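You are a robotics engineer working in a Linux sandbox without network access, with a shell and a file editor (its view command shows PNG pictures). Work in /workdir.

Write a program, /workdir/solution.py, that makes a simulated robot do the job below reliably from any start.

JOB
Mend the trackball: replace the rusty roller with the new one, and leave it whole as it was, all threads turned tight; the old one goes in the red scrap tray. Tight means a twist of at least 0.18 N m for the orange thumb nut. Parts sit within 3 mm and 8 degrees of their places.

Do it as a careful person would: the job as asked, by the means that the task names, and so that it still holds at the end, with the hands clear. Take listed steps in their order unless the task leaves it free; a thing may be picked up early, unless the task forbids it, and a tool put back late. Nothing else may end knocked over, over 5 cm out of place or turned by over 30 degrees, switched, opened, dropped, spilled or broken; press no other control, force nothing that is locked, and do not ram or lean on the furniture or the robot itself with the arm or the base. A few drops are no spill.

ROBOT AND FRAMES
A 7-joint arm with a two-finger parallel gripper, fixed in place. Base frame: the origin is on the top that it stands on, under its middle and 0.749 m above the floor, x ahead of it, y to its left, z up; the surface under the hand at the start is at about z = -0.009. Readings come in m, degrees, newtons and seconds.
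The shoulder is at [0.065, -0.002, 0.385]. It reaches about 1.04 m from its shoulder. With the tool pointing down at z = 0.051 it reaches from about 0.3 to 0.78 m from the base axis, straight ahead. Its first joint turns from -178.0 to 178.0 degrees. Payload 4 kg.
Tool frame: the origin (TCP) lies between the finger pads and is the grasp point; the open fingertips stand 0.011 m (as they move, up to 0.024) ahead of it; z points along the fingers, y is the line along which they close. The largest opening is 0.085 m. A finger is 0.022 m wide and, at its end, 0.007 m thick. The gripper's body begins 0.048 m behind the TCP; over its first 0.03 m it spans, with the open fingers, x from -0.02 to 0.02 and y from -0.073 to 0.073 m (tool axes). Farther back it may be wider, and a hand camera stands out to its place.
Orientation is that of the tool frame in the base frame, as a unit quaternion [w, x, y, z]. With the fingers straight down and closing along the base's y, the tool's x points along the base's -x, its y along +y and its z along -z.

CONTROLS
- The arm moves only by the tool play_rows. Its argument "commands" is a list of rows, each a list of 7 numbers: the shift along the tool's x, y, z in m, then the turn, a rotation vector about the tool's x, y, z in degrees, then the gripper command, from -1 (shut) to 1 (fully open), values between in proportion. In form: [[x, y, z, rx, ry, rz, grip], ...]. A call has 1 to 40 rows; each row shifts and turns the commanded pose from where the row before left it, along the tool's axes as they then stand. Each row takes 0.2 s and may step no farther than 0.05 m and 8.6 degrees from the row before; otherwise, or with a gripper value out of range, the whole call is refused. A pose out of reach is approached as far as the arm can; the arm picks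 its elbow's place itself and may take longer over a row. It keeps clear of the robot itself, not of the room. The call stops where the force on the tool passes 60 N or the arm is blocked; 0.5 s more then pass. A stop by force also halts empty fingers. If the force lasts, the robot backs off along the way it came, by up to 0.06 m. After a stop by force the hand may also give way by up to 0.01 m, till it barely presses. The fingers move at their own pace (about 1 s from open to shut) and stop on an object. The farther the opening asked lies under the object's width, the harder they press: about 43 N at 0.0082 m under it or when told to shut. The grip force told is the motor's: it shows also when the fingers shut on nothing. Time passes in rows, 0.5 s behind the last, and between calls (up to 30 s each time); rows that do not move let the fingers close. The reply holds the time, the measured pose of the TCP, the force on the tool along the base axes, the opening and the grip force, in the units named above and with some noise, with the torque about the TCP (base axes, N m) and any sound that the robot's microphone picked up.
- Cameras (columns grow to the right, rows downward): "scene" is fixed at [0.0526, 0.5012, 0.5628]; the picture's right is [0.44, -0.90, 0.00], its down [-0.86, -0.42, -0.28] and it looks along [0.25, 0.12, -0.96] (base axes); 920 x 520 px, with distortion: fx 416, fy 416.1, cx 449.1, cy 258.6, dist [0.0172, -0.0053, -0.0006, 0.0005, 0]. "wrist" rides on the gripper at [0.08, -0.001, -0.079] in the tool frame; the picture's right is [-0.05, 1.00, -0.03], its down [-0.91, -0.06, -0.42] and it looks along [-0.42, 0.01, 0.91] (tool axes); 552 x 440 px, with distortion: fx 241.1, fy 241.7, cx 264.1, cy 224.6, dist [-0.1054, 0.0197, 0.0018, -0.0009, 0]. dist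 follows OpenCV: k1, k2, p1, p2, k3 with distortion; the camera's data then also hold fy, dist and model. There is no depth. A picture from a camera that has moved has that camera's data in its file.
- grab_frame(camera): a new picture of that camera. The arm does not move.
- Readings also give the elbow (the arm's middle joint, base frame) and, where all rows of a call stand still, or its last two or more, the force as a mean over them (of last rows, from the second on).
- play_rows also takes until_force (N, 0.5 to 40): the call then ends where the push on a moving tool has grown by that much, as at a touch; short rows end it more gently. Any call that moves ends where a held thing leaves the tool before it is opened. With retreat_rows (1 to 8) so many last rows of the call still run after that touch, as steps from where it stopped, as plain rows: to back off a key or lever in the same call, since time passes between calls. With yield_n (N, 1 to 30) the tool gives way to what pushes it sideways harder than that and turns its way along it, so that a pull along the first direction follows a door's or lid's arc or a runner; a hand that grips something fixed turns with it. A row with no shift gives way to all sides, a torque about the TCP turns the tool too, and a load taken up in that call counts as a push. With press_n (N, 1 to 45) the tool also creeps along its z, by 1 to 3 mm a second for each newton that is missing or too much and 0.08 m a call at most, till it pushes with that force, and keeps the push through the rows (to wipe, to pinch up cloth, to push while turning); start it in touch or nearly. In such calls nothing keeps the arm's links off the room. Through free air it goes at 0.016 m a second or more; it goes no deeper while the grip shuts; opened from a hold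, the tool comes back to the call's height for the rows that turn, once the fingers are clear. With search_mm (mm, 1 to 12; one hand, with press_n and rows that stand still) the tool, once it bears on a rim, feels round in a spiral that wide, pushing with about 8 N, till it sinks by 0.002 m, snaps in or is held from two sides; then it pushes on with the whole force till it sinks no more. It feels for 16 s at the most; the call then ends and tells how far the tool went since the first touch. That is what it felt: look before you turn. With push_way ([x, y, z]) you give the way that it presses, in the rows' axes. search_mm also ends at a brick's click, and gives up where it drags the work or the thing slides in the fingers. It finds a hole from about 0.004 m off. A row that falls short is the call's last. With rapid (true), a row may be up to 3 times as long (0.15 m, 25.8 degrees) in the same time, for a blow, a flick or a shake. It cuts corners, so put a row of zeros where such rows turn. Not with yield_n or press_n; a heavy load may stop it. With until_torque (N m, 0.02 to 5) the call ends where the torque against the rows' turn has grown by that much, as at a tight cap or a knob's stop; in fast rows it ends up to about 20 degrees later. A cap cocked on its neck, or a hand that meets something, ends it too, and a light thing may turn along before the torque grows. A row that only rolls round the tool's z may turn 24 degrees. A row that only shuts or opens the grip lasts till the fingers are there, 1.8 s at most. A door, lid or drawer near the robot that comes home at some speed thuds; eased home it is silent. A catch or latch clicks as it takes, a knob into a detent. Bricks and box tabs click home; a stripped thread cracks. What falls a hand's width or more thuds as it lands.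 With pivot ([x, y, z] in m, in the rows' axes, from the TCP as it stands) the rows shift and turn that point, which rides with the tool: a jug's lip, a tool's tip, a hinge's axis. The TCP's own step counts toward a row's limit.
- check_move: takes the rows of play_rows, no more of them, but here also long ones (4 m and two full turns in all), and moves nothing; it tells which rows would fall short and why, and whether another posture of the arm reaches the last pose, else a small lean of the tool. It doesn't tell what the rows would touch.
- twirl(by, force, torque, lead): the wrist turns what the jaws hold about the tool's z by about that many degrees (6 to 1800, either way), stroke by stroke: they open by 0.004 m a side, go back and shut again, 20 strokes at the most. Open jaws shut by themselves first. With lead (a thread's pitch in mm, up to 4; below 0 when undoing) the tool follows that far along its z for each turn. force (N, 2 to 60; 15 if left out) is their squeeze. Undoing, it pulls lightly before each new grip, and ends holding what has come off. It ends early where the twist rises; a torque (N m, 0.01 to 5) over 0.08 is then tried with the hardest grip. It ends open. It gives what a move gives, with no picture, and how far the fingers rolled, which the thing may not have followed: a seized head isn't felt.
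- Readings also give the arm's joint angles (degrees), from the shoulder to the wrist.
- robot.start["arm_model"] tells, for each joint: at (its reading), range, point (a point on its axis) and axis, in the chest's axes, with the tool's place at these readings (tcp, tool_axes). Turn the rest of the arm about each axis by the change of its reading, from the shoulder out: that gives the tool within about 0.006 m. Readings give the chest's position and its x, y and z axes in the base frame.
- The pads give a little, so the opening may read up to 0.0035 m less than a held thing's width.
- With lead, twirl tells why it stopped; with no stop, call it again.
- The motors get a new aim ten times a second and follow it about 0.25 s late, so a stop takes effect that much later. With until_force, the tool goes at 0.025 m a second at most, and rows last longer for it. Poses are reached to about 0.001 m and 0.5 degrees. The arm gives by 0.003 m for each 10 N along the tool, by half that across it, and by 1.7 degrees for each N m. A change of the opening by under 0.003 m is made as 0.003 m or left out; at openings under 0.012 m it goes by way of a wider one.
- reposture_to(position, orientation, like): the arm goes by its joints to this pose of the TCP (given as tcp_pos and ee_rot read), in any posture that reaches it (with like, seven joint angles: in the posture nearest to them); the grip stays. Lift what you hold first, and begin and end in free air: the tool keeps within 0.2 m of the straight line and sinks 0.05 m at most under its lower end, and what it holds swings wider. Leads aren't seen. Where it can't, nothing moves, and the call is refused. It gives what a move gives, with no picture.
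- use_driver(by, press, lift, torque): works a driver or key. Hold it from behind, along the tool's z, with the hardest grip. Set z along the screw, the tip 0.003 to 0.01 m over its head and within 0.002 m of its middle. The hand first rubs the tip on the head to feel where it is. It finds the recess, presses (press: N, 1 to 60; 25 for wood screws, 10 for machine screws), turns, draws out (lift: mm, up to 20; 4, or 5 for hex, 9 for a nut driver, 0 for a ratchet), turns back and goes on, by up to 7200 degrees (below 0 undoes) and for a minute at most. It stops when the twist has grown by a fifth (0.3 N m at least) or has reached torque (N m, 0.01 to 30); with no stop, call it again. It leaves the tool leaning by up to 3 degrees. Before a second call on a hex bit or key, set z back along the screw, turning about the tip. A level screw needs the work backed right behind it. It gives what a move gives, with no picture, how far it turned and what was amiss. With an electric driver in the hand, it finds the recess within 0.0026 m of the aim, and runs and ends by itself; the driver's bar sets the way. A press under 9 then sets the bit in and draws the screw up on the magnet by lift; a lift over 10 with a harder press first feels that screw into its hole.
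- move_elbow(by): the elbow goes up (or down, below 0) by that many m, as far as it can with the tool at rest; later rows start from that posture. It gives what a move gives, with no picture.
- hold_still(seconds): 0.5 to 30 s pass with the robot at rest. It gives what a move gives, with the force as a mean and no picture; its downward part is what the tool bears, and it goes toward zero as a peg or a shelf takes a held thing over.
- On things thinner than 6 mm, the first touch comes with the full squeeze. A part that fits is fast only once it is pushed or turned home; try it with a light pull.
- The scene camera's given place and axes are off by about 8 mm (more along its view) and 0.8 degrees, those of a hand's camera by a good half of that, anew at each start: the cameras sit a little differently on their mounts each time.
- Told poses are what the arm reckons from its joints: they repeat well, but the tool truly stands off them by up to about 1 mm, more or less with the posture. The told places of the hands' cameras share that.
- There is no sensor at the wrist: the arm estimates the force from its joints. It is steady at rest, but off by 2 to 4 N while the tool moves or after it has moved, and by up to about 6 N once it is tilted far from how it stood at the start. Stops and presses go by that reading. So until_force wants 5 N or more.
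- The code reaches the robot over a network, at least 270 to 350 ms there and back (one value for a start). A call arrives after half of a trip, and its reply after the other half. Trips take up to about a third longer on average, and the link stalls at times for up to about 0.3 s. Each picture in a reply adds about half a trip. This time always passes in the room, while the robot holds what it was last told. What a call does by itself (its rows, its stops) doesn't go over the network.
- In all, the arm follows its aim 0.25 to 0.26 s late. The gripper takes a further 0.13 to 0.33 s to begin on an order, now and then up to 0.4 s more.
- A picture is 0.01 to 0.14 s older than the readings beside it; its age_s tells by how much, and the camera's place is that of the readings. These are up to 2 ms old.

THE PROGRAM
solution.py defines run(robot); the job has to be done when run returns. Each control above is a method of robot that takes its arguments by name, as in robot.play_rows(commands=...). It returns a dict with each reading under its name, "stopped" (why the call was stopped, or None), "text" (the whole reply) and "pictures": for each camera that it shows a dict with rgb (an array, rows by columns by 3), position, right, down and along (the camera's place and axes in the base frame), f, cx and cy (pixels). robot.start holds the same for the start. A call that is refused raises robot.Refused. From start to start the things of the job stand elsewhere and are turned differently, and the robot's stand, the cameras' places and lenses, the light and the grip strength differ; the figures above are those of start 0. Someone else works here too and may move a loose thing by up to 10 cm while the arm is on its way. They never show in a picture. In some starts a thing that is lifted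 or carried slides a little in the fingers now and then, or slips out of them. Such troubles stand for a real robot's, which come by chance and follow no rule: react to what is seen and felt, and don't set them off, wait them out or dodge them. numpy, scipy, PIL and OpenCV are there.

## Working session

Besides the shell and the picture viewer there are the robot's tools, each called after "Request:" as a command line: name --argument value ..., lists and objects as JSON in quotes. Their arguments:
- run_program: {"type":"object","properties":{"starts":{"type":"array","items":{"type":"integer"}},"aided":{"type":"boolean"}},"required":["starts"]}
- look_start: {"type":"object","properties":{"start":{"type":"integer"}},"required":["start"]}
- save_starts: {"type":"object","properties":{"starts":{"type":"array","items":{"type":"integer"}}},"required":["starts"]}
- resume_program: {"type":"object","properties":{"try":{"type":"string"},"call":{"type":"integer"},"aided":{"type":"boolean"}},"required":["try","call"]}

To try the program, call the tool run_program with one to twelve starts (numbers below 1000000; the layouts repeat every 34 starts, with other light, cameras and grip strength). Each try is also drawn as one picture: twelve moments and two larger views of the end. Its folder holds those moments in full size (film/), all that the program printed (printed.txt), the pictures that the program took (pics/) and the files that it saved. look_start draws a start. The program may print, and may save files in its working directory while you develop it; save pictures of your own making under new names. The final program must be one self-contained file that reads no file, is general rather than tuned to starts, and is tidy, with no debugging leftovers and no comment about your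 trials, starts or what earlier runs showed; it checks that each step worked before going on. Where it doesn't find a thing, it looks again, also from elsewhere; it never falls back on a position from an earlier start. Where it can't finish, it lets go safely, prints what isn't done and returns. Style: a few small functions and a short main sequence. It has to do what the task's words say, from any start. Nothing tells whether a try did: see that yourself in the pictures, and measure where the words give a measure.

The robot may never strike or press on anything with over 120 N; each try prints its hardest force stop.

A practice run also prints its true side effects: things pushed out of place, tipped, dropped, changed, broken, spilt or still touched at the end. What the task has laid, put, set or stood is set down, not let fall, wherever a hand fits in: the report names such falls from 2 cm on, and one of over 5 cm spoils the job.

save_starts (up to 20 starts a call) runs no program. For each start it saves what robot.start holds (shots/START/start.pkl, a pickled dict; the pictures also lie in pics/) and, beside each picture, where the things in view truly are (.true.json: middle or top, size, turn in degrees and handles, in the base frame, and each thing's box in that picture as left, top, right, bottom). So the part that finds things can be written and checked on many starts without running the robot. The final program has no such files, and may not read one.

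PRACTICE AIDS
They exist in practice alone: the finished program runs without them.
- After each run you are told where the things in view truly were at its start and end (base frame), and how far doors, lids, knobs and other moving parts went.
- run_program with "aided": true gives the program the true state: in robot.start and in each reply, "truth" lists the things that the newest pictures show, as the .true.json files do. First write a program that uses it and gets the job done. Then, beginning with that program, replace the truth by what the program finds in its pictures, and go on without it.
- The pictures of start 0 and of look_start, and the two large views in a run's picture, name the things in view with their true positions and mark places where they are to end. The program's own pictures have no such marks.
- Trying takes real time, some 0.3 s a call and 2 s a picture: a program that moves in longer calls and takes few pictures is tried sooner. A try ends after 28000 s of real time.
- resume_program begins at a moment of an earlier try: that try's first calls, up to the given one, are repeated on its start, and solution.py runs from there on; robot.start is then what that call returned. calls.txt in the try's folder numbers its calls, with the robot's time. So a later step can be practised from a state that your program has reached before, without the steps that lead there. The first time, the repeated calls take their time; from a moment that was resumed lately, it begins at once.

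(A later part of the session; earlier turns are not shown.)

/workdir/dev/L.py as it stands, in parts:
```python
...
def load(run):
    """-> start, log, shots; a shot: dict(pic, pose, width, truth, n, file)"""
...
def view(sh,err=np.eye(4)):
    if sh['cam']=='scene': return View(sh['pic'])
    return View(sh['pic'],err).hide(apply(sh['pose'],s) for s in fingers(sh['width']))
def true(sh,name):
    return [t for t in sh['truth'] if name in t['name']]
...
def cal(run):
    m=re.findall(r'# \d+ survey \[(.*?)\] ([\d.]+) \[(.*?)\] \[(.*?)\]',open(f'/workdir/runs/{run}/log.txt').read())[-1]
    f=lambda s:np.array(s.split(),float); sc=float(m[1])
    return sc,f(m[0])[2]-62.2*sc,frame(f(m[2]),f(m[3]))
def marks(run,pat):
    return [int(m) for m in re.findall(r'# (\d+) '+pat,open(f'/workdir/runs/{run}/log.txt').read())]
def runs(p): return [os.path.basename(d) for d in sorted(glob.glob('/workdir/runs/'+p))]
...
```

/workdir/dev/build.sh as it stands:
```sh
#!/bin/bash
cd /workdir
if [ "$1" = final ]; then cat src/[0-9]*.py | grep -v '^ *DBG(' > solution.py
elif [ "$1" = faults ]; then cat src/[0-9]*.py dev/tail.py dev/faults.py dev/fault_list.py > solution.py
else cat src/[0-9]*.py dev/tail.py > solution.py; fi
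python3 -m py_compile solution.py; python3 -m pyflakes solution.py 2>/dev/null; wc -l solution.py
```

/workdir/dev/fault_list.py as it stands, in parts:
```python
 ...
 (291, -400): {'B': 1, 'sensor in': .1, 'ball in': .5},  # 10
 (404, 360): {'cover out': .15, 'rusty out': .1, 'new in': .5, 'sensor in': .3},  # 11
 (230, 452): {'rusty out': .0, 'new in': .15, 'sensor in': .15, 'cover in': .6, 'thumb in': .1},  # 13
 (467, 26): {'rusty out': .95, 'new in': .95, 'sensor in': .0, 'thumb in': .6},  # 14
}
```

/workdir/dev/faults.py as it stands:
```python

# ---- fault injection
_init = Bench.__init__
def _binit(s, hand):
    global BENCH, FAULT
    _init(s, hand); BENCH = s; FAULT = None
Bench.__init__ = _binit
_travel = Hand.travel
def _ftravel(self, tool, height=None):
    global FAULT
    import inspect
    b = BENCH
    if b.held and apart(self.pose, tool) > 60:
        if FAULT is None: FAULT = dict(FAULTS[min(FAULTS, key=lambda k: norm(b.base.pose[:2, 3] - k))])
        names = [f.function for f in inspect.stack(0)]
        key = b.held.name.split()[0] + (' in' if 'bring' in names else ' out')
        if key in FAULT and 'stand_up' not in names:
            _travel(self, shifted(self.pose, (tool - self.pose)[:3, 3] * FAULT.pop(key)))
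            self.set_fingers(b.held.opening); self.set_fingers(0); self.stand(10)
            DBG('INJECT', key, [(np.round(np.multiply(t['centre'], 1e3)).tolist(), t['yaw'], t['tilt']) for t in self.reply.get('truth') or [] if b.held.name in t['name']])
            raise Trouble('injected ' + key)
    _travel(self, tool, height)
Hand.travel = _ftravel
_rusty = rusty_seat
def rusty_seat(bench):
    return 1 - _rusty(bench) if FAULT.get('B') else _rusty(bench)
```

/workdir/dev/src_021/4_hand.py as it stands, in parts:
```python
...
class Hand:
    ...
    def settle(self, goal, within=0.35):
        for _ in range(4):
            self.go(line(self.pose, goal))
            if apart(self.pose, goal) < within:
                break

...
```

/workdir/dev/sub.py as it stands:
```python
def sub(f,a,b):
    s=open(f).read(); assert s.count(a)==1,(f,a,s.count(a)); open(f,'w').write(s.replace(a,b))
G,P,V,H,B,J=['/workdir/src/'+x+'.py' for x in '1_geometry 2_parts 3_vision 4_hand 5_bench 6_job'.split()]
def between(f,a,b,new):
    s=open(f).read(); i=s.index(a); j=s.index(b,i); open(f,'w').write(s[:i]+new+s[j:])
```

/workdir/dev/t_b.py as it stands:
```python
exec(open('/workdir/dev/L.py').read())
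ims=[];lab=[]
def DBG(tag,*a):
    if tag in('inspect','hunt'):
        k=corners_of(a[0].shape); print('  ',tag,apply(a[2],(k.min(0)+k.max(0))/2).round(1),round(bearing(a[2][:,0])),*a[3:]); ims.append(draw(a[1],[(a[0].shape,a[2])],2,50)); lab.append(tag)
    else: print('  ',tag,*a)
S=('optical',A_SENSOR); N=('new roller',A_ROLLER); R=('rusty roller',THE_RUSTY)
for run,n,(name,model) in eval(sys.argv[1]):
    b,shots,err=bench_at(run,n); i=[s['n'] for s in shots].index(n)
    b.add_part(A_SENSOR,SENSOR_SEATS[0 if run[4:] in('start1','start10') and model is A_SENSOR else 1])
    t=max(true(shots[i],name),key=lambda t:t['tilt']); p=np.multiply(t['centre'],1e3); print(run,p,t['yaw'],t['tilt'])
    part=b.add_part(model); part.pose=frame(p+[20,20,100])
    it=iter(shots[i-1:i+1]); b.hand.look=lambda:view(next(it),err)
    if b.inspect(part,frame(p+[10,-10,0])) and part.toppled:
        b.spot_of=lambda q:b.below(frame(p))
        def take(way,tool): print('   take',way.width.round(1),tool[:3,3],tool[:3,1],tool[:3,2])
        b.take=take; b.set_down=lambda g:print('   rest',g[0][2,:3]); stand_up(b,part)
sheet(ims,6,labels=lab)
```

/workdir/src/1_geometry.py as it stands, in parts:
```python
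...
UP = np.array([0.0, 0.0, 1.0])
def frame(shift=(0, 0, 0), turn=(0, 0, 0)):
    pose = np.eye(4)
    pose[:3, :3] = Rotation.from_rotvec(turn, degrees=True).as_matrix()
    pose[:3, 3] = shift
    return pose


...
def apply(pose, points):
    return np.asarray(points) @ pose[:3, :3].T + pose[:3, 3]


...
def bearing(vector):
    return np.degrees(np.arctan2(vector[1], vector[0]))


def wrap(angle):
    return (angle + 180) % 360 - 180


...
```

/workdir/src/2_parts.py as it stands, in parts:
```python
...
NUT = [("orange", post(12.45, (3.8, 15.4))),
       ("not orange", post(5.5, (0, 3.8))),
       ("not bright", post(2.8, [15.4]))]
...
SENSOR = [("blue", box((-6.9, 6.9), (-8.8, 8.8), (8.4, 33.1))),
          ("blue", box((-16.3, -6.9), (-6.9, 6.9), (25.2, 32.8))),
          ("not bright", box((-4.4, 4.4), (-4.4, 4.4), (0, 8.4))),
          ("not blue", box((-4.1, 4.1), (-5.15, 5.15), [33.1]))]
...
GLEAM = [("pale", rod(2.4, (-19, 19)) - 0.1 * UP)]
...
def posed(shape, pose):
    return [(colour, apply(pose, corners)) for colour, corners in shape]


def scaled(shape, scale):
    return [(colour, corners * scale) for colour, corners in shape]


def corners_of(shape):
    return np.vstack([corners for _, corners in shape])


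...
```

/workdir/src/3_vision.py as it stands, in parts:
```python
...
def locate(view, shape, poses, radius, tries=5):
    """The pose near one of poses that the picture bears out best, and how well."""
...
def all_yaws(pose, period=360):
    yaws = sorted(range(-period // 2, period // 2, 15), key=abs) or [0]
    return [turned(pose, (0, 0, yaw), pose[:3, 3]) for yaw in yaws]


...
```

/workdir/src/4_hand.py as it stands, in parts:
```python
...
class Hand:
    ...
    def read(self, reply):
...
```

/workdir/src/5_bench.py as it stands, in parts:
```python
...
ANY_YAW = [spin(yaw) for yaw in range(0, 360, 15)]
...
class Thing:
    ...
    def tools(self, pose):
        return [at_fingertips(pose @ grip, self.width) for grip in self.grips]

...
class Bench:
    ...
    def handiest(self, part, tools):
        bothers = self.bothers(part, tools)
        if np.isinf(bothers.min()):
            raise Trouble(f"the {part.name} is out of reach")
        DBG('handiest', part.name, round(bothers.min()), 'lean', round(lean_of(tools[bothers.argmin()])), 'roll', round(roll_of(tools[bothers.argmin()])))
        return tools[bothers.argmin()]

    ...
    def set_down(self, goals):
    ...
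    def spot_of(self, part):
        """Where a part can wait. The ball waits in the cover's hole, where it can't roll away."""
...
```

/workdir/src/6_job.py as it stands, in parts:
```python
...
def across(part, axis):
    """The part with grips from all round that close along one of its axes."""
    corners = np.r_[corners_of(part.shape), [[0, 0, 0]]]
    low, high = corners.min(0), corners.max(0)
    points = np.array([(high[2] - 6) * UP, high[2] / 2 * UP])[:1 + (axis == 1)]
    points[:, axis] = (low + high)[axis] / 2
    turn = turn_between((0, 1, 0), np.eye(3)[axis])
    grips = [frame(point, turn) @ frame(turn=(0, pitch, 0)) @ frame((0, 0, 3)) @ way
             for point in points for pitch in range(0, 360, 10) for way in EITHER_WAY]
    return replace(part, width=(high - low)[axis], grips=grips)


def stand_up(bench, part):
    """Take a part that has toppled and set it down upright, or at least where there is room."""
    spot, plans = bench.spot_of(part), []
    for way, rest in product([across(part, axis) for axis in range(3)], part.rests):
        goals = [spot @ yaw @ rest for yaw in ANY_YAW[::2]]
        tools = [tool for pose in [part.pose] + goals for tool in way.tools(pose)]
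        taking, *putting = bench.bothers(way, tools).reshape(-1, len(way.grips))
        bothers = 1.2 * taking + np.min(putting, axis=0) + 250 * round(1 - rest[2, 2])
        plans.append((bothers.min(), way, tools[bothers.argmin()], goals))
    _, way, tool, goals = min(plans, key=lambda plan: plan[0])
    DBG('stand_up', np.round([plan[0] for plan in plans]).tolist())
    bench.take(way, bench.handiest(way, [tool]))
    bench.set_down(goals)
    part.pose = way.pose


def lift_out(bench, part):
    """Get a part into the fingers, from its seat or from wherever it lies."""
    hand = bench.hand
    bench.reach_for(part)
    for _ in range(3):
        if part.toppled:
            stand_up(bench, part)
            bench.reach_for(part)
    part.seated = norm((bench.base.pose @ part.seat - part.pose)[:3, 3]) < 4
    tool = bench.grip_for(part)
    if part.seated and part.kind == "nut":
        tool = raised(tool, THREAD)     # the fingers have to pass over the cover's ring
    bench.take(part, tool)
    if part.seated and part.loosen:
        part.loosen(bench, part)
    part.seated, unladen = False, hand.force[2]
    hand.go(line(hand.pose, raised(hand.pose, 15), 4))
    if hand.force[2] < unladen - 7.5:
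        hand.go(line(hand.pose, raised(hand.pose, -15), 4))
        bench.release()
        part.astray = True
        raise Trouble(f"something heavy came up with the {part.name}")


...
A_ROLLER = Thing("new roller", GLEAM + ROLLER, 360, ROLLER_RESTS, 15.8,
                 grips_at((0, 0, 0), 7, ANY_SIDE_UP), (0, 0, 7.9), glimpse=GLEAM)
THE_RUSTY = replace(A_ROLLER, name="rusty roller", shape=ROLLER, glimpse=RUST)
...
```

View /workdir/dev/m.png

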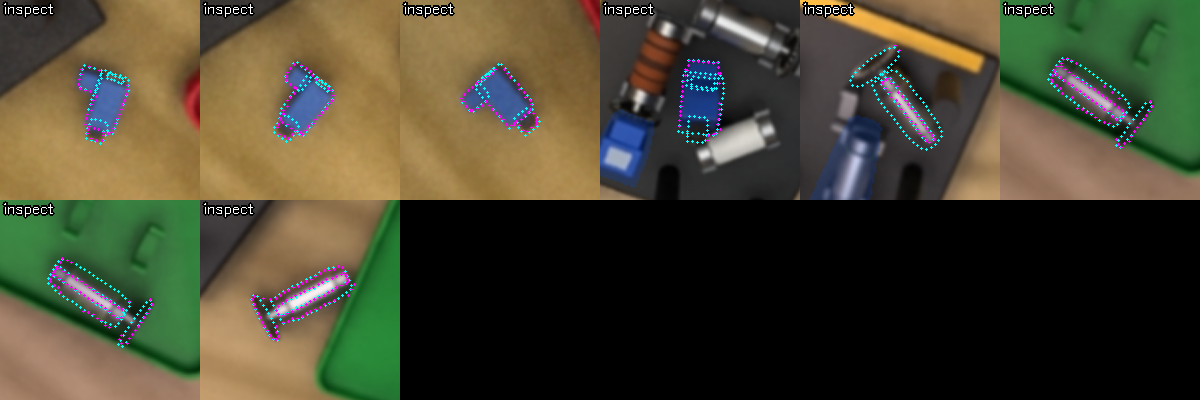

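```bash
cd /workdir; python3 - <<'E'
exec(open('dev/sub.py').read())
sub(J,'''    corners = np.r_[corners_of(part.shape), [[0, 0, 0]]]
    low, high = corners.min(0), corners.max(0)
''','''    low, high = corners_of(part.shape).min(0), corners_of(part.shape).max(0)
''')
between(J,'def stand_up','def lift_out','''def stand_up(bench, part):
    """Take a part that has toppled and set it down upright, or so that it can be stood up next."""
    spot, ways = bench.spot_of(part), [across(part, axis) for axis in range(3)]
    poses = [spot @ yaw @ rest for rest in part.rests for yaw in ANY_YAW[::2]] + [part.pose]
    bothers = np.hstack([bench.bothers(way, sum(map(way.tools, poses), [])).reshape(len(poses), -1)
                         for way in ways])
    proper = np.array([pose[2, 2] > 0.8 for pose in poses])
    later = np.where(proper, 0, 50 + (bothers + bothers[proper].min(0)).min(1))
    total = 1.2 * bothers[-1] + bothers[:-1] + later[:-1, None]
    goal, grip = np.unravel_index(total.argmin(), total.shape)
    way, tool = [(way, tool) for way in ways for tool in way.tools(part.pose)][grip]
    DBG('stand_up', total.min().round(), later[goal].round(), poses[goal][2, :3].round(1))
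    bench.take(way, bench.handiest(way, [tool]))
    bench.set_down([poses[goal]])
    part.pose = way.pose


''')
sub(J,"glimpse=GLEAM)","glimpse=posed(GLEAM, frame(3 * UP)))")
sub(B,"0.18","0.25")
sub(J,'''    for _ in range(3):
        if part.toppled:''','''    for _ in range(4):
        if part.toppled:''')
E
python3 dev/t_b.py "[('024_start10',224,S),('022_start10',220,S),('023_start13',219,N),('024_start11',207,R)]"
cat > dev/t_f.py <<'E'
exec(open('/workdir/dev/L.py').read())
for run in runs('021*'):
    st,log,shots=load(run); sc,tz,err=cal(run); out=[]
    for name,m,tn,z in (('sensor',SENSOR,'optical',0),('thumb nut',NUT,'thumb',0),('new roller',A_ROLLER.shape,'new roller',20)):
        n=marks(run,'spot '+name)[-1]; s=[s for s in shots if s['n']==n][0]
        t=min(true(s,tn),key=lambda t:norm(np.multiply(t['centre'][:2],1e3)-s['pose'][:2,3])); p=np.multiply(t['centre'],1e3)
        sh=scaled(m,sc); P,sup=locate(view(s,err),sh,all_yaws(frame((p[0]+9,p[1]-7,tz+z*sc)),0 if m is NUT else 360),30); k=corners_of(sh)
        out+=[round(sup,2),(apply(P,(k.min(0)+k.max(0))/2)-p)[:2].round(1),round(wrap(bearing(P[:,0])-t['yaw']))*(m is not NUT),'|']
    print(run,*out)
E
python3 dev/t_f.py
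```

```text
024_start10 [ 261. -285.    9.] 120.0 90
   inspect [ 261.4 -284.7    9.2] 120 0.67 up [ 0. -1.  0.]
   stand_up 156.0 141.0 [ 0. -1.  0.]
   handiest sensor 5 lean 0 roll -6
   take 33.4 [ 259.1  -280.52   29.2 ] [-0.87 -0.49  0.  ] [-0.  0. -1.]
   rest [ 0. -1.  0.]
022_start10 [ 283. -215.    9.] -169.0 90
   inspect [ 283.1 -214.6    9.5] -170 0.78 up [ 0. -1.  0.]
   stand_up 134.0 0.0 [0. 0. 1.]
   handiest sensor 78 lean 50 roll 147
   take 23.4 [ 287.94 -240.81   22.87] [0.98 0.18 0.  ] [-0.14  0.75 -0.64]
   rest [0. 0. 1.]
023_start13 [498. 624.   8.] -145.0 55
   inspect [497.6 624.2   6.5] -145 0.75 up [0.12 0.   0.99]
024_start11 [388. 381.  17.] 159.0 7
   inspect [388.6 381.1  20.4] 161 0.61 up [0.12 0.   0.99]
021_start2 0.8 [-0.2 -0.7] 0 | 0.99 [-0.4 -0.1] 0 | 0.72 [ 0.5 -0.3] 0 |
021_start29 0.99 [ 0.4 -0.4] 0 | 1.0 [0.6 0.4] 0 | 0.77 [0.1 0.1] 0 |
021_start30 0.83 [-0.1 -0.8] 0 | 0.98 [-0.6 -0.5] 0 | 0.8 [-0. -0.] 0 |
021_start340 0.98 [0.1 0.4] 0 | 1.0 [0.4 0.1] 0 | 0.71 [0.4 0.1] 0 |
021_start4 0.83 [-1.  0.] 0 | 1.0 [-0.9 -0.2] 0 | 0.83 [-0.9  0.6] -1 |
021_start445 0.92 [-0.5 -0.2] 0 | 1.0 [0.2 0.2] 0 | 0.81 [-0.4  0.8] -1 |
021_start658 0.81 [ 0.4 -0.5] 0 | 0.98 [1.9 1. ] 0 | 0.76 [-0.3 -0.8] 1 |
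021_start7 0.83 [-1.1  0.4] 0 | 1.0 [-0.6  1.8] 0 | 0.77 [-1.6  0.9] 1 |
```

```bash
cd /workdir; sed -i "s/{'cover out': .15, 'rusty out': .1, /{/; s/{'rusty out': .95, /{/; s/{'rusty out': .0, /{/" dev/fault_list.py; cat dev/fault_list.py; dev/build.sh faults
```

```text
FAULTS = {
 (331, 329): {'new in': .05, 'sensor in': .05, 'ball in': .1, 'thumb in': .3},   # 1
 (329, 279): {'new in': .4, 'sensor in': .2, 'cover in': .9},  # 8
 (291, -400): {'B': 1, 'sensor in': .1, 'ball in': .5},  # 10
 (404, 360): {'new in': .5, 'sensor in': .3},  # 11
 (230, 452): {'new in': .15, 'sensor in': .15, 'cover in': .6, 'thumb in': .1},  # 13
 (467, 26): {'new in': .95, 'sensor in': .0, 'thumb in': .6},  # 14
}
1474 solution.py
```

Request:
run_program --starts '[1,8,10,11,13,14]' --aided true

```text
start 1: the program ran to its end; ended at 870 s after 271 calls; force stops 0; side effects: tb roller was dropped, not set down; picture: runs/025_start1/film.png
truly, at the start (base frame, m): trackball base middle [0.331, 0.329, 0.031], turned 129.0 degrees; new roller middle [0.251, 0.146, 0.014], turned 82.0 degrees; red ball middle [0.331, 0.329, 0.048], turned 129.0 degrees; trackball cover middle [0.331, 0.329, 0.062], turned 129.0 degrees; orange thumb nut middle [0.368, 0.284, 0.063], turned 129.0 degrees; orange thumb nut middle [0.295, 0.373, 0.063], turned 129.0 degrees; scrap top [0.382, 0.697, -0.002], turned 54.0 degrees; spares tray middle [0.211, 0.147, 0.005], turned 82.0 degrees
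truly, at the end (base frame, m): trackball base middle [0.332, 0.33, 0.031], turned 129.0 degrees; new roller middle [0.256, 0.151, 0.016], turned 78.0 degrees; steel roller middle [0.347, 0.305, 0.026], turned -141.0 degrees; idler roller middle [0.303, 0.333, 0.026], turned 84.0 degrees; red ball middle [0.225, 0.497, 0.023], turned 136.0 degrees; trackball cover middle [0.226, 0.496, 0.004], turned 45.0 degrees; optical sensor middle [0.356, 0.556, 0.011], turned 60.0 degrees; optical sensor middle [0.322, 0.285, 0.033], turned -141.0 degrees; orange thumb nut middle [0.38, 0.492, 0.002], turned 148.0 degrees; orange thumb nut middle [0.426, 0.433, 0.002], turned 119.0 degrees; rusty roller middle [0.388, 0.679, 0.008], turned 28.0 degrees; scrap top [0.382, 0.698, -0.002], turned 54.0 degrees; trackball leaflet middle [-0.012, 0.487, 0.127], turned 75.0 degrees; spares tray middle [0.215, 0.147, 0.005], turned 82.0 degrees; red scrap tray middle [0.382, 0.698, 0.009], turned 54.0 degrees; red lead plug middle [0.037, 0.745, 0.0], turned 75.0 degrees
put_in, try 1: injected new in
put_in, try 2: the new roller is nowhere to be seen
put_in, try 3: the new roller is nowhere to be seen
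put_in, try 4: the new roller is nowhere to be seen
put_in, try 5: the new roller is nowhere to be seen
Stopped, as put_in keeps failing. Not done: swap the roller, close it again.
calls 271 real 894 cpu 113

start 8: the program ran to its end; ended at 776 s after 244 calls; force stops 1, the hardest at 60 N; side effects: none; picture: runs/025_start8/film.png
truly, at the start (base frame, m): trackball base middle [0.329, 0.279, 0.032], turned 31.0 degrees; new roller middle [0.208, 0.123, 0.014], turned 49.0 degrees; red ball middle [0.329, 0.28, 0.048], turned 31.0 degrees; trackball cover middle [0.329, 0.279, 0.063], turned 31.0 degrees; orange thumb nut middle [0.279, 0.25, 0.064], turned 31.0 degrees; orange thumb nut middle [0.38, 0.309, 0.064], turned 31.0 degrees; scrap top [0.572, 0.557, -0.001], turned 31.0 degrees; spares tray middle [0.175, 0.146, 0.006], turned 49.0 degrees
truly, at the end (base frame, m): trackball base middle [0.329, 0.279, 0.032], turned 31.0 degrees; new roller middle [0.289, 0.218, 0.032], turned 42.0 degrees; steel roller middle [0.302, 0.267, 0.027], turned 121.0 degrees; idler roller middle [0.336, 0.308, 0.027], turned -14.0 degrees; red ball middle [0.371, 0.495, 0.023], turned 60.0 degrees; trackball cover middle [0.371, 0.495, 0.004], turned 0.0 degrees; optical sensor middle [0.249, 0.379, 0.011], turned 60.0 degrees; optical sensor middle [0.285, 0.295, 0.033], turned 121.0 degrees; orange thumb nut middle [0.462, 0.338, 0.002], turned -89.0 degrees; orange thumb nut middle [0.504, 0.402, 0.002], turned -89.0 degrees; rusty roller middle [0.55, 0.567, 0.009], turned 88.0 degrees; scrap top [0.573, 0.558, -0.001], turned 31.0 degrees; spares tray middle [0.175, 0.147, 0.006], turned 49.0 degrees
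put_in, try 1: injected new in
put_in, try 2: a move ended early (stopped in row 37: the force on the tool passed its limit at 60 N (the readings are from after the stop); the commanded pose is now the measured one)
put_in, try 3: the new roller is nowhere to be seen
put_in, try 4: the new roller is nowhere to be seen
put_in, try 5: the new roller is nowhere to be seen
Stopped, as put_in keeps failing. Not done: swap the roller, close it again.
calls 244 real 832 cpu 110

start 10: the program ran to its end; ended at 1205 s after 393 calls; force stops 0; side effects: tb ball on the floor; picture: runs/025_start10/film.png
truly, at the start (base frame, m): trackball base middle [0.291, -0.4, 0.038], turned 83.0 degrees; new roller middle [0.309, -0.771, 0.02], turned 71.0 degrees; red ball middle [0.291, -0.4, 0.054], turned 83.0 degrees; trackball cover middle [0.291, -0.4, 0.068], turned 83.0 degrees; orange thumb nut middle [0.284, -0.458, 0.07], turned 83.0 degrees; orange thumb nut middle [0.299, -0.342, 0.07], turned 83.0 degrees; scrap top [0.162, -0.2, 0.004], turned 92.0 degrees; red scrap tray middle [0.162, -0.2, 0.013], turned 92.0 degrees; trackball leaflet middle [-0.061, -0.545, 0.133], turned 102.0 degrees
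truly, at the end (base frame, m): trackball base middle [0.291, -0.4, 0.038], turned 83.0 degrees; new roller middle [0.284, -0.429, 0.032], turned 173.0 degrees; steel roller middle [0.176, -0.225, 0.014], turned -148.0 degrees; idler roller middle [0.273, -0.377, 0.032], turned 38.0 degrees; trackball cover middle [0.139, -0.588, 0.01], turned 125.0 degrees; optical sensor middle [0.325, -0.368, 0.039], turned 83.0 degrees; optical sensor middle [0.251, -0.425, 0.039], turned 172.0 degrees; orange thumb nut middle [0.326, -0.55, 0.007], turned -153.0 degrees; orange thumb nut middle [0.158, -0.394, 0.007], turned -164.0 degrees; rusty roller middle [0.321, -0.4, 0.032], turned 83.0 degrees; scrap top [0.162, -0.2, 0.004], turned 92.0 degrees; red scrap tray middle [0.162, -0.2, 0.013], turned 92.0 degrees; red lead plug middle [-0.175, -0.293, 0.006], turned 102.0 degrees; orange lead plug middle [-0.18, -0.271, 0.006], turned 102.0 degrees; orange lead plug middle [-0.188, -0.232, 0.006], turned 102.0 degrees; trackball leaflet middle [-0.061, -0.545, 0.133], turned 102.0 degrees
plug_in, try 1: injected sensor in
put_in, try 1: injected ball in
put_in, try 2: the ball is nowhere to be seen
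put_in, try 3: the ball is nowhere to be seen
put_in, try 4: the ball is nowhere to be seen
put_in, try 5: the ball is nowhere to be seen
Stopped, as put_in keeps failing. Not done: close it again.
calls 393 real 1133 cpu 118

start 11: the program ran to its end; ended at 948 s after 279 calls; force stops 0; side effects: none; picture: runs/025_start11/film.png
truly, at the start (base frame, m): trackball base middle [0.404, 0.36, 0.032], turned 152.0 degrees; new roller middle [0.656, 0.405, 0.012], turned -155.0 degrees; red ball middle [0.404, 0.36, 0.049], turned 152.0 degrees; trackball cover middle [0.404, 0.36, 0.065], turned 152.0 degrees; orange thumb nut middle [0.459, 0.331, 0.066], turned 152.0 degrees; orange thumb nut middle [0.348, 0.39, 0.066], turned 152.0 degrees; scrap top [0.103, 0.275, -0.005], turned -171.0 degrees; red scrap tray middle [0.103, 0.275, 0.005], turned -171.0 degrees; trackball leaflet middle [0.468, 0.016, 0.124], turned -166.0 degrees
truly, at the end (base frame, m): trackball base middle [0.403, 0.361, 0.032], turned 152.0 degrees; new roller middle [0.535, 0.397, 0.008], turned -154.0 degrees; steel roller middle [0.429, 0.342, 0.025], turned -118.0 degrees; idler roller middle [0.373, 0.351, 0.025], turned 107.0 degrees; red ball middle [0.29, 0.212, 0.022], turned 106.0 degrees; trackball cover middle [0.29, 0.212, 0.002], turned -30.0 degrees; optical sensor middle [0.268, 0.41, 0.009], turned -120.0 degrees; optical sensor middle [0.413, 0.311, 0.033], turned -118.0 degrees; orange thumb nut middle [0.443, 0.193, -0.001], turned 136.0 degrees; orange thumb nut middle [0.515, 0.256, -0.001], turned 106.0 degrees; rusty roller middle [0.11, 0.283, 0.006], turned -111.0 degrees; scrap top [0.103, 0.275, -0.005], turned -171.0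 degrees; trackball leaflet middle [0.468, 0.016, 0.124], turned -166.0 degrees; spares tray middle [0.679, 0.368, 0.003], turned -154.0 degrees; red lead plug middle [0.233, -0.051, -0.003], turned -147.0 degrees; shirt basket middle [0.89, -0.057, 0.028], turned -166.0 degrees
put_in, try 1: injected new in
put_in, try 2: the new roller is nowhere to be seen
put_in, try 3: the new roller is nowhere to be seen
put_in, try 4: the new roller is nowhere to be seen
put_in, try 5: the new roller is nowhere to be seen
Stopped, as put_in keeps failing. Not done: swap the roller, close it again.
calls 279 real 1009 cpu 144

start 13: the program ran to its end; ended at 2309 s after 1008 calls; force stops 0; side effects: none; picture: runs/025_start13/film.png
truly, at the start (base frame, m): trackball base middle [0.23, 0.452, 0.03], turned -151.0 degrees; new roller middle [0.521, 0.6, 0.013], turned -136.0 degrees; red ball middle [0.23, 0.452, 0.046], turned -151.0 degrees; trackball cover middle [0.23, 0.452, 0.06], turned -151.0 degrees; orange thumb nut middle [0.28, 0.479, 0.062], turned -151.0 degrees; orange thumb nut middle [0.18, 0.425, 0.062], turned -151.0 degrees; scrap top [0.048, 0.295, -0.002], turned -156.0 degrees; red scrap tray middle [0.048, 0.295, 0.007], turned -156.0 degrees
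truly, at the end (base frame, m): trackball base middle [0.228, 0.451, 0.03], turned -150.0 degrees; red ball middle [0.228, 0.451, 0.046], turned -162.0 degrees; trackball cover middle [0.229, 0.452, 0.06], turned -150.0 degrees; orange thumb nut middle [0.278, 0.479, 0.062], turned -134.0 degrees; orange thumb nut middle [0.179, 0.423, 0.062], turned 117.0 degrees; rusty roller middle [0.075, 0.283, 0.007], turned -97.0 degrees; scrap top [0.048, 0.295, -0.002], turned -156.0 degrees; spares tray middle [0.55, 0.575, 0.004], turned -136.0 degrees; red scrap tray middle [0.048, 0.295, 0.007], turned -156.0 degrees; trackball leaflet middle [0.471, 0.165, 0.126], turned -155.0 degrees
put_in, try 1: a move ended early (stopped in row 5: the held thing left the tool; the commanded pose is now the measured one)
put_in, try 2: the new roller does not go into its place
put_in, try 3: the new roller does not go into its place
put_in, try 4: a move ended early (stopped in row 3: the held thing left the tool; the commanded pose is now the measured one)
plug_in, try 1: the fingers missed the sensor
plug_in, try 2: injected sensor in
put_in, try 1: injected cover in
screw_on, try 1: injected thumb in
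calls 1008 real 2384 cpu 160

start 14: the program ran to its end; ended at 1026 s after 349 calls; force stops 0; side effects: none; picture: runs/025_start14/film.png
truly, at the start (base frame, m): trackball base middle [0.467, 0.026, 0.029], turned -6.0 degrees; new roller middle [0.236, -0.131, 0.012], turned 14.0 degrees; red ball middle [0.467, 0.026, 0.045], turned -6.0 degrees; trackball cover middle [0.467, 0.026, 0.06], turned -6.0 degrees; orange thumb nut middle [0.41, 0.032, 0.061], turned -6.0 degrees; orange thumb nut middle [0.524, 0.02, 0.061], turned -6.0 degrees; scrap top [0.818, 0.038, -0.003], turned -2.0 degrees; spares tray middle [0.223, -0.094, 0.003], turned 14.0 degrees
truly, at the end (base frame, m): trackball base middle [0.467, 0.025, 0.029], turned -7.0 degrees; new roller middle [0.468, -0.004, 0.024], turned -7.0 degrees; steel roller middle [0.439, 0.032, 0.024], turned 83.0 degrees; red ball middle [0.651, -0.048, 0.021], turned 15.0 degrees; trackball cover middle [0.652, -0.047, 0.002], turned -90.0 degrees; optical sensor middle [0.406, -0.125, 0.004], turned -165.0 degrees; optical sensor middle [0.443, 0.064, 0.031], turned 83.0 degrees; orange thumb nut middle [0.459, -0.107, 0.0], turned -171.0 degrees; rusty roller middle [0.792, 0.024, 0.007], turned 117.0 degrees; scrap top [0.819, 0.038, -0.003], turned -2.0 degrees; spares tray middle [0.223, -0.093, 0.003], turned 14.0 degrees; trackball leaflet middle [0.47, 0.268, 0.125], turned 10.0 degrees; red scrap tray middle [0.819, 0.038, 0.007], turned -2.0 degrees
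scrap, try 1: a move ended early (stopped in row 5: the held thing left the tool; the commanded pose is now the measured one)
put_in, try 1: injected new in
put_in, try 2: the new roller is nowhere to be seen
plug_in, try 1: injected sensor in
plug_in, try 2: something is in the way at the sensor
plug_in, try 3: the sensor is out of reach
plug_in, try 4: the sensor is out of reach
plug_in, try 5: the sensor met nothing to rest on
Stopped, as plug_in keeps failing. Not done: swap the roller, close it again.
calls 349 real 988 cpu 105
```

```bash
cd /workdir && wc -l src/* && cat dev/build.sh && cat src/1_geometry.py src/2_parts.py
```

```text
   99 src/1_geometry.py
   66 src/2_parts.py
  311 src/3_vision.py
  196 src/4_hand.py
  338 src/5_bench.py
  377 src/6_job.py
 1387 total
#!/bin/bash
cd /workdir
if [ "$1" = final ]; then cat src/[0-9]*.py | grep -v '^ *DBG(' > solution.py
elif [ "$1" = faults ]; then cat src/[0-9]*.py dev/tail.py dev/faults.py dev/fault_list.py > solution.py
else cat src/[0-9]*.py dev/tail.py > solution.py; fi
python3 -m py_compile solution.py; python3 -m pyflakes solution.py 2>/dev/null; wc -l solution.py
"""Mend a trackball: open it, swap the rusty roller for the new one, and close it again.

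Lengths are in mm and angles in degrees. Poses are 4 x 4 matrices in the robot's base frame.
"""
from contextlib import suppress
from dataclasses import dataclass, replace
from itertools import chain, islice, product

import cv2
import numpy as np
from numpy.linalg import inv, norm
from scipy.optimize import least_squares
from scipy.spatial.transform import Rotation


class Trouble(Exception):
    """A step did not work."""


# ---------------------------------------------------------------- geometry

UP = np.array([0.0, 0.0, 1.0])


def frame(shift=(0, 0, 0), turn=(0, 0, 0)):
    pose = np.eye(4)
    pose[:3, :3] = Rotation.from_rotvec(turn, degrees=True).as_matrix()
    pose[:3, 3] = shift
    return pose


def spin(yaw):
    return frame(turn=(0, 0, yaw))


def shifted(pose, by):
    return frame(by) @ pose


def raised(pose, by):
    return shifted(pose, by * UP)


def turned(pose, turn, pivot):
    return frame(pivot, turn) @ frame(-pivot) @ pose


def apply(pose, points):
    return np.asarray(points) @ pose[:3, :3].T + pose[:3, 3]


def turn_of(pose):
    return Rotation.from_matrix(pose[:3, :3]).as_rotvec(degrees=True)


def turn_between(a, b):
    """The shortest turn that takes direction a to direction b."""
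    axis = np.cross(a, b)
    return axis / max(norm(axis), 1e-9) * np.degrees(np.arctan2(norm(axis), np.dot(a, b)))


def bearing(vector):
    return np.degrees(np.arctan2(vector[1], vector[0]))


def wrap(angle):
    return (angle + 180) % 360 - 180


def apart(a, b):
    """The level distance between two poses."""
    return norm(a[:2, 3] - b[:2, 3])


def box(xs, ys, zs):
    return np.array([[x, y, z] for x in xs for y in ys for z in zs], float)


def post(radius, zs, x=0, y=0):
    ring = np.radians(np.arange(0, 360, 10))
    return np.array([[x + radius * np.cos(a), y + radius * np.sin(a), z] for z in zs for a in ring])


def rod(radius, xs):
    return post(radius, xs)[:, [2, 0, 1]]


def sphere(radius):
    levels = np.radians(np.arange(-85, 90, 10))
    return np.vstack([post(radius * np.cos(a), [radius * np.sin(a)]) for a in levels])


def level_grid(centre, radius, cell):
    """Points of a level square round centre; rows run along y and columns along x."""
    count = int(radius / cell)
    x, y = np.meshgrid(*[np.arange(-count, count + 1) * cell] * 2)
    return np.dstack([x, y, 0 * x]) + centre


# ---------------------------------------------------------------- the things
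# A shape is a list of (colour, corners of a convex solid) at nominal size.

NUT = [("orange", post(12.45, (3.8, 15.4))),
       ("not orange", post(5.5, (0, 3.8))),
       ("not bright", post(2.8, [15.4]))]
COVER = [("yellow", box((-73, 73), (-64, 64), (0, 4))),
         ("dark", post(34, (4, 11))),
         ("dark", box((-19.6, 19.6), (50.6, 57.8), (4, 19.6))),
         ("dark", box((-19.6, 19.6), (-57.8, -50.6), (4, 19.6)))]
BALL = [("red", sphere(28.6))]
SENSOR = [("blue", box((-6.9, 6.9), (-8.8, 8.8), (8.4, 33.1))),
          ("blue", box((-16.3, -6.9), (-6.9, 6.9), (25.2, 32.8))),
          ("not bright", box((-4.4, 4.4), (-4.4, 4.4), (0, 8.4))),
          ("not blue", box((-4.1, 4.1), (-5.15, 5.15), [33.1]))]
ROLLER = [("grey", np.r_[rod(7.9, (-12, 12)), rod(6.3, (-19.5, 19.5))]),
          ("grey", rod(12.7, (25.4, 27.2)))]
GLEAM = [("pale", rod(2.4, (-19, 19)) - 0.1 * UP)]
RUST = [("rust", rod(7.9, (-11, 11)))]
BASE = [("dark", box((-79.3, 79.3), (-73.4, 73.4), (2, 14))),
        ("yellow", box((-70.4, 70.4), (-72.2, -64), (13.9, 14)))]
SCRAP_TRAY = [("red", box((-64, 64), (-64, 64), (2, 28)))]
SPARES_TRAY = [("green", box((-75, 75), (-90, 90), (0, 10)))]

# Where the parts sit, in the frame of the trackball's base.
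COVER_SEAT = frame((0, 0, 58.2))
NUT_SEATS = [frame((-58, 0, 62.2)), frame((58, 0, 62.2))]
BALL_SEAT = frame((0, 0, 53.6))
ROLLER_SEATS = [frame((0, -29.2, 31.8)), frame((-29.2, 0, 31.8), (0, 0, 90))]
IDLER_SEAT = frame((20.6, 20.6, 31.8), (0, 0, -45))
SENSOR_SEATS = [seat @ frame((41.2, 0, -9.8)) for seat in ROLLER_SEATS]

# The ways that a part can lie on a level surface, the proper one first.
NUT_RESTS = [frame(), frame((0, 0, 12.45), (0, 90, 0)), frame((0, 0, 15.4), (180, 0, 0))]
SENSOR_RESTS = [frame(), frame((0, 0, 6.9), (0, 90, 0)), frame((0, 0, 3.5), (0, -63, 0)),
                frame((0, 0, 8.8), (90, 0, 0)), frame((0, 0, 8.8), (-90, 0, 0)),
                frame((0, 0, 33.1), (180, 0, 0))]
ROLLER_RESTS = [frame((0, 0, 9.5), (0, -7, 0))]
BALL_RESTS = [frame((0, 0, 28.6))]


def posed(shape, pose):
    return [(colour, apply(pose, corners)) for colour, corners in shape]


def scaled(shape, scale):
    return [(colour, corners * scale) for colour, corners in shape]


def corners_of(shape):
    return np.vstack([corners for _, corners in shape])


def rim_of(tray):
    x, y, z = corners_of(tray).max(0)
    walls = box((x - 4, x), (-y, y), (0, z)), box((-x, x), (y - 4, y), (0, z))
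    return [(tray[0][0], wall * [side, side, 1]) for wall in walls for side in (-1, 1)]


CLOSED = posed(COVER, COVER_SEAT) + [("red", np.r_[post(24, [69]), post(15, [78])])]
STUD_END = [("not yellow", post(3, (10, 12.8)))]
POSTS = ([("dark", post(6, (14, 58.2), x, y)) for x in (-64, 64) for y in (-54, 54)]
         + [("dark", post(4, (14, 75), x)) for x in (-58, 58)])
STAND = [("dark", box((-120, 122), (-120, 238), (0, 102))), ("grey", post(55, (0, 450), 60))]
```

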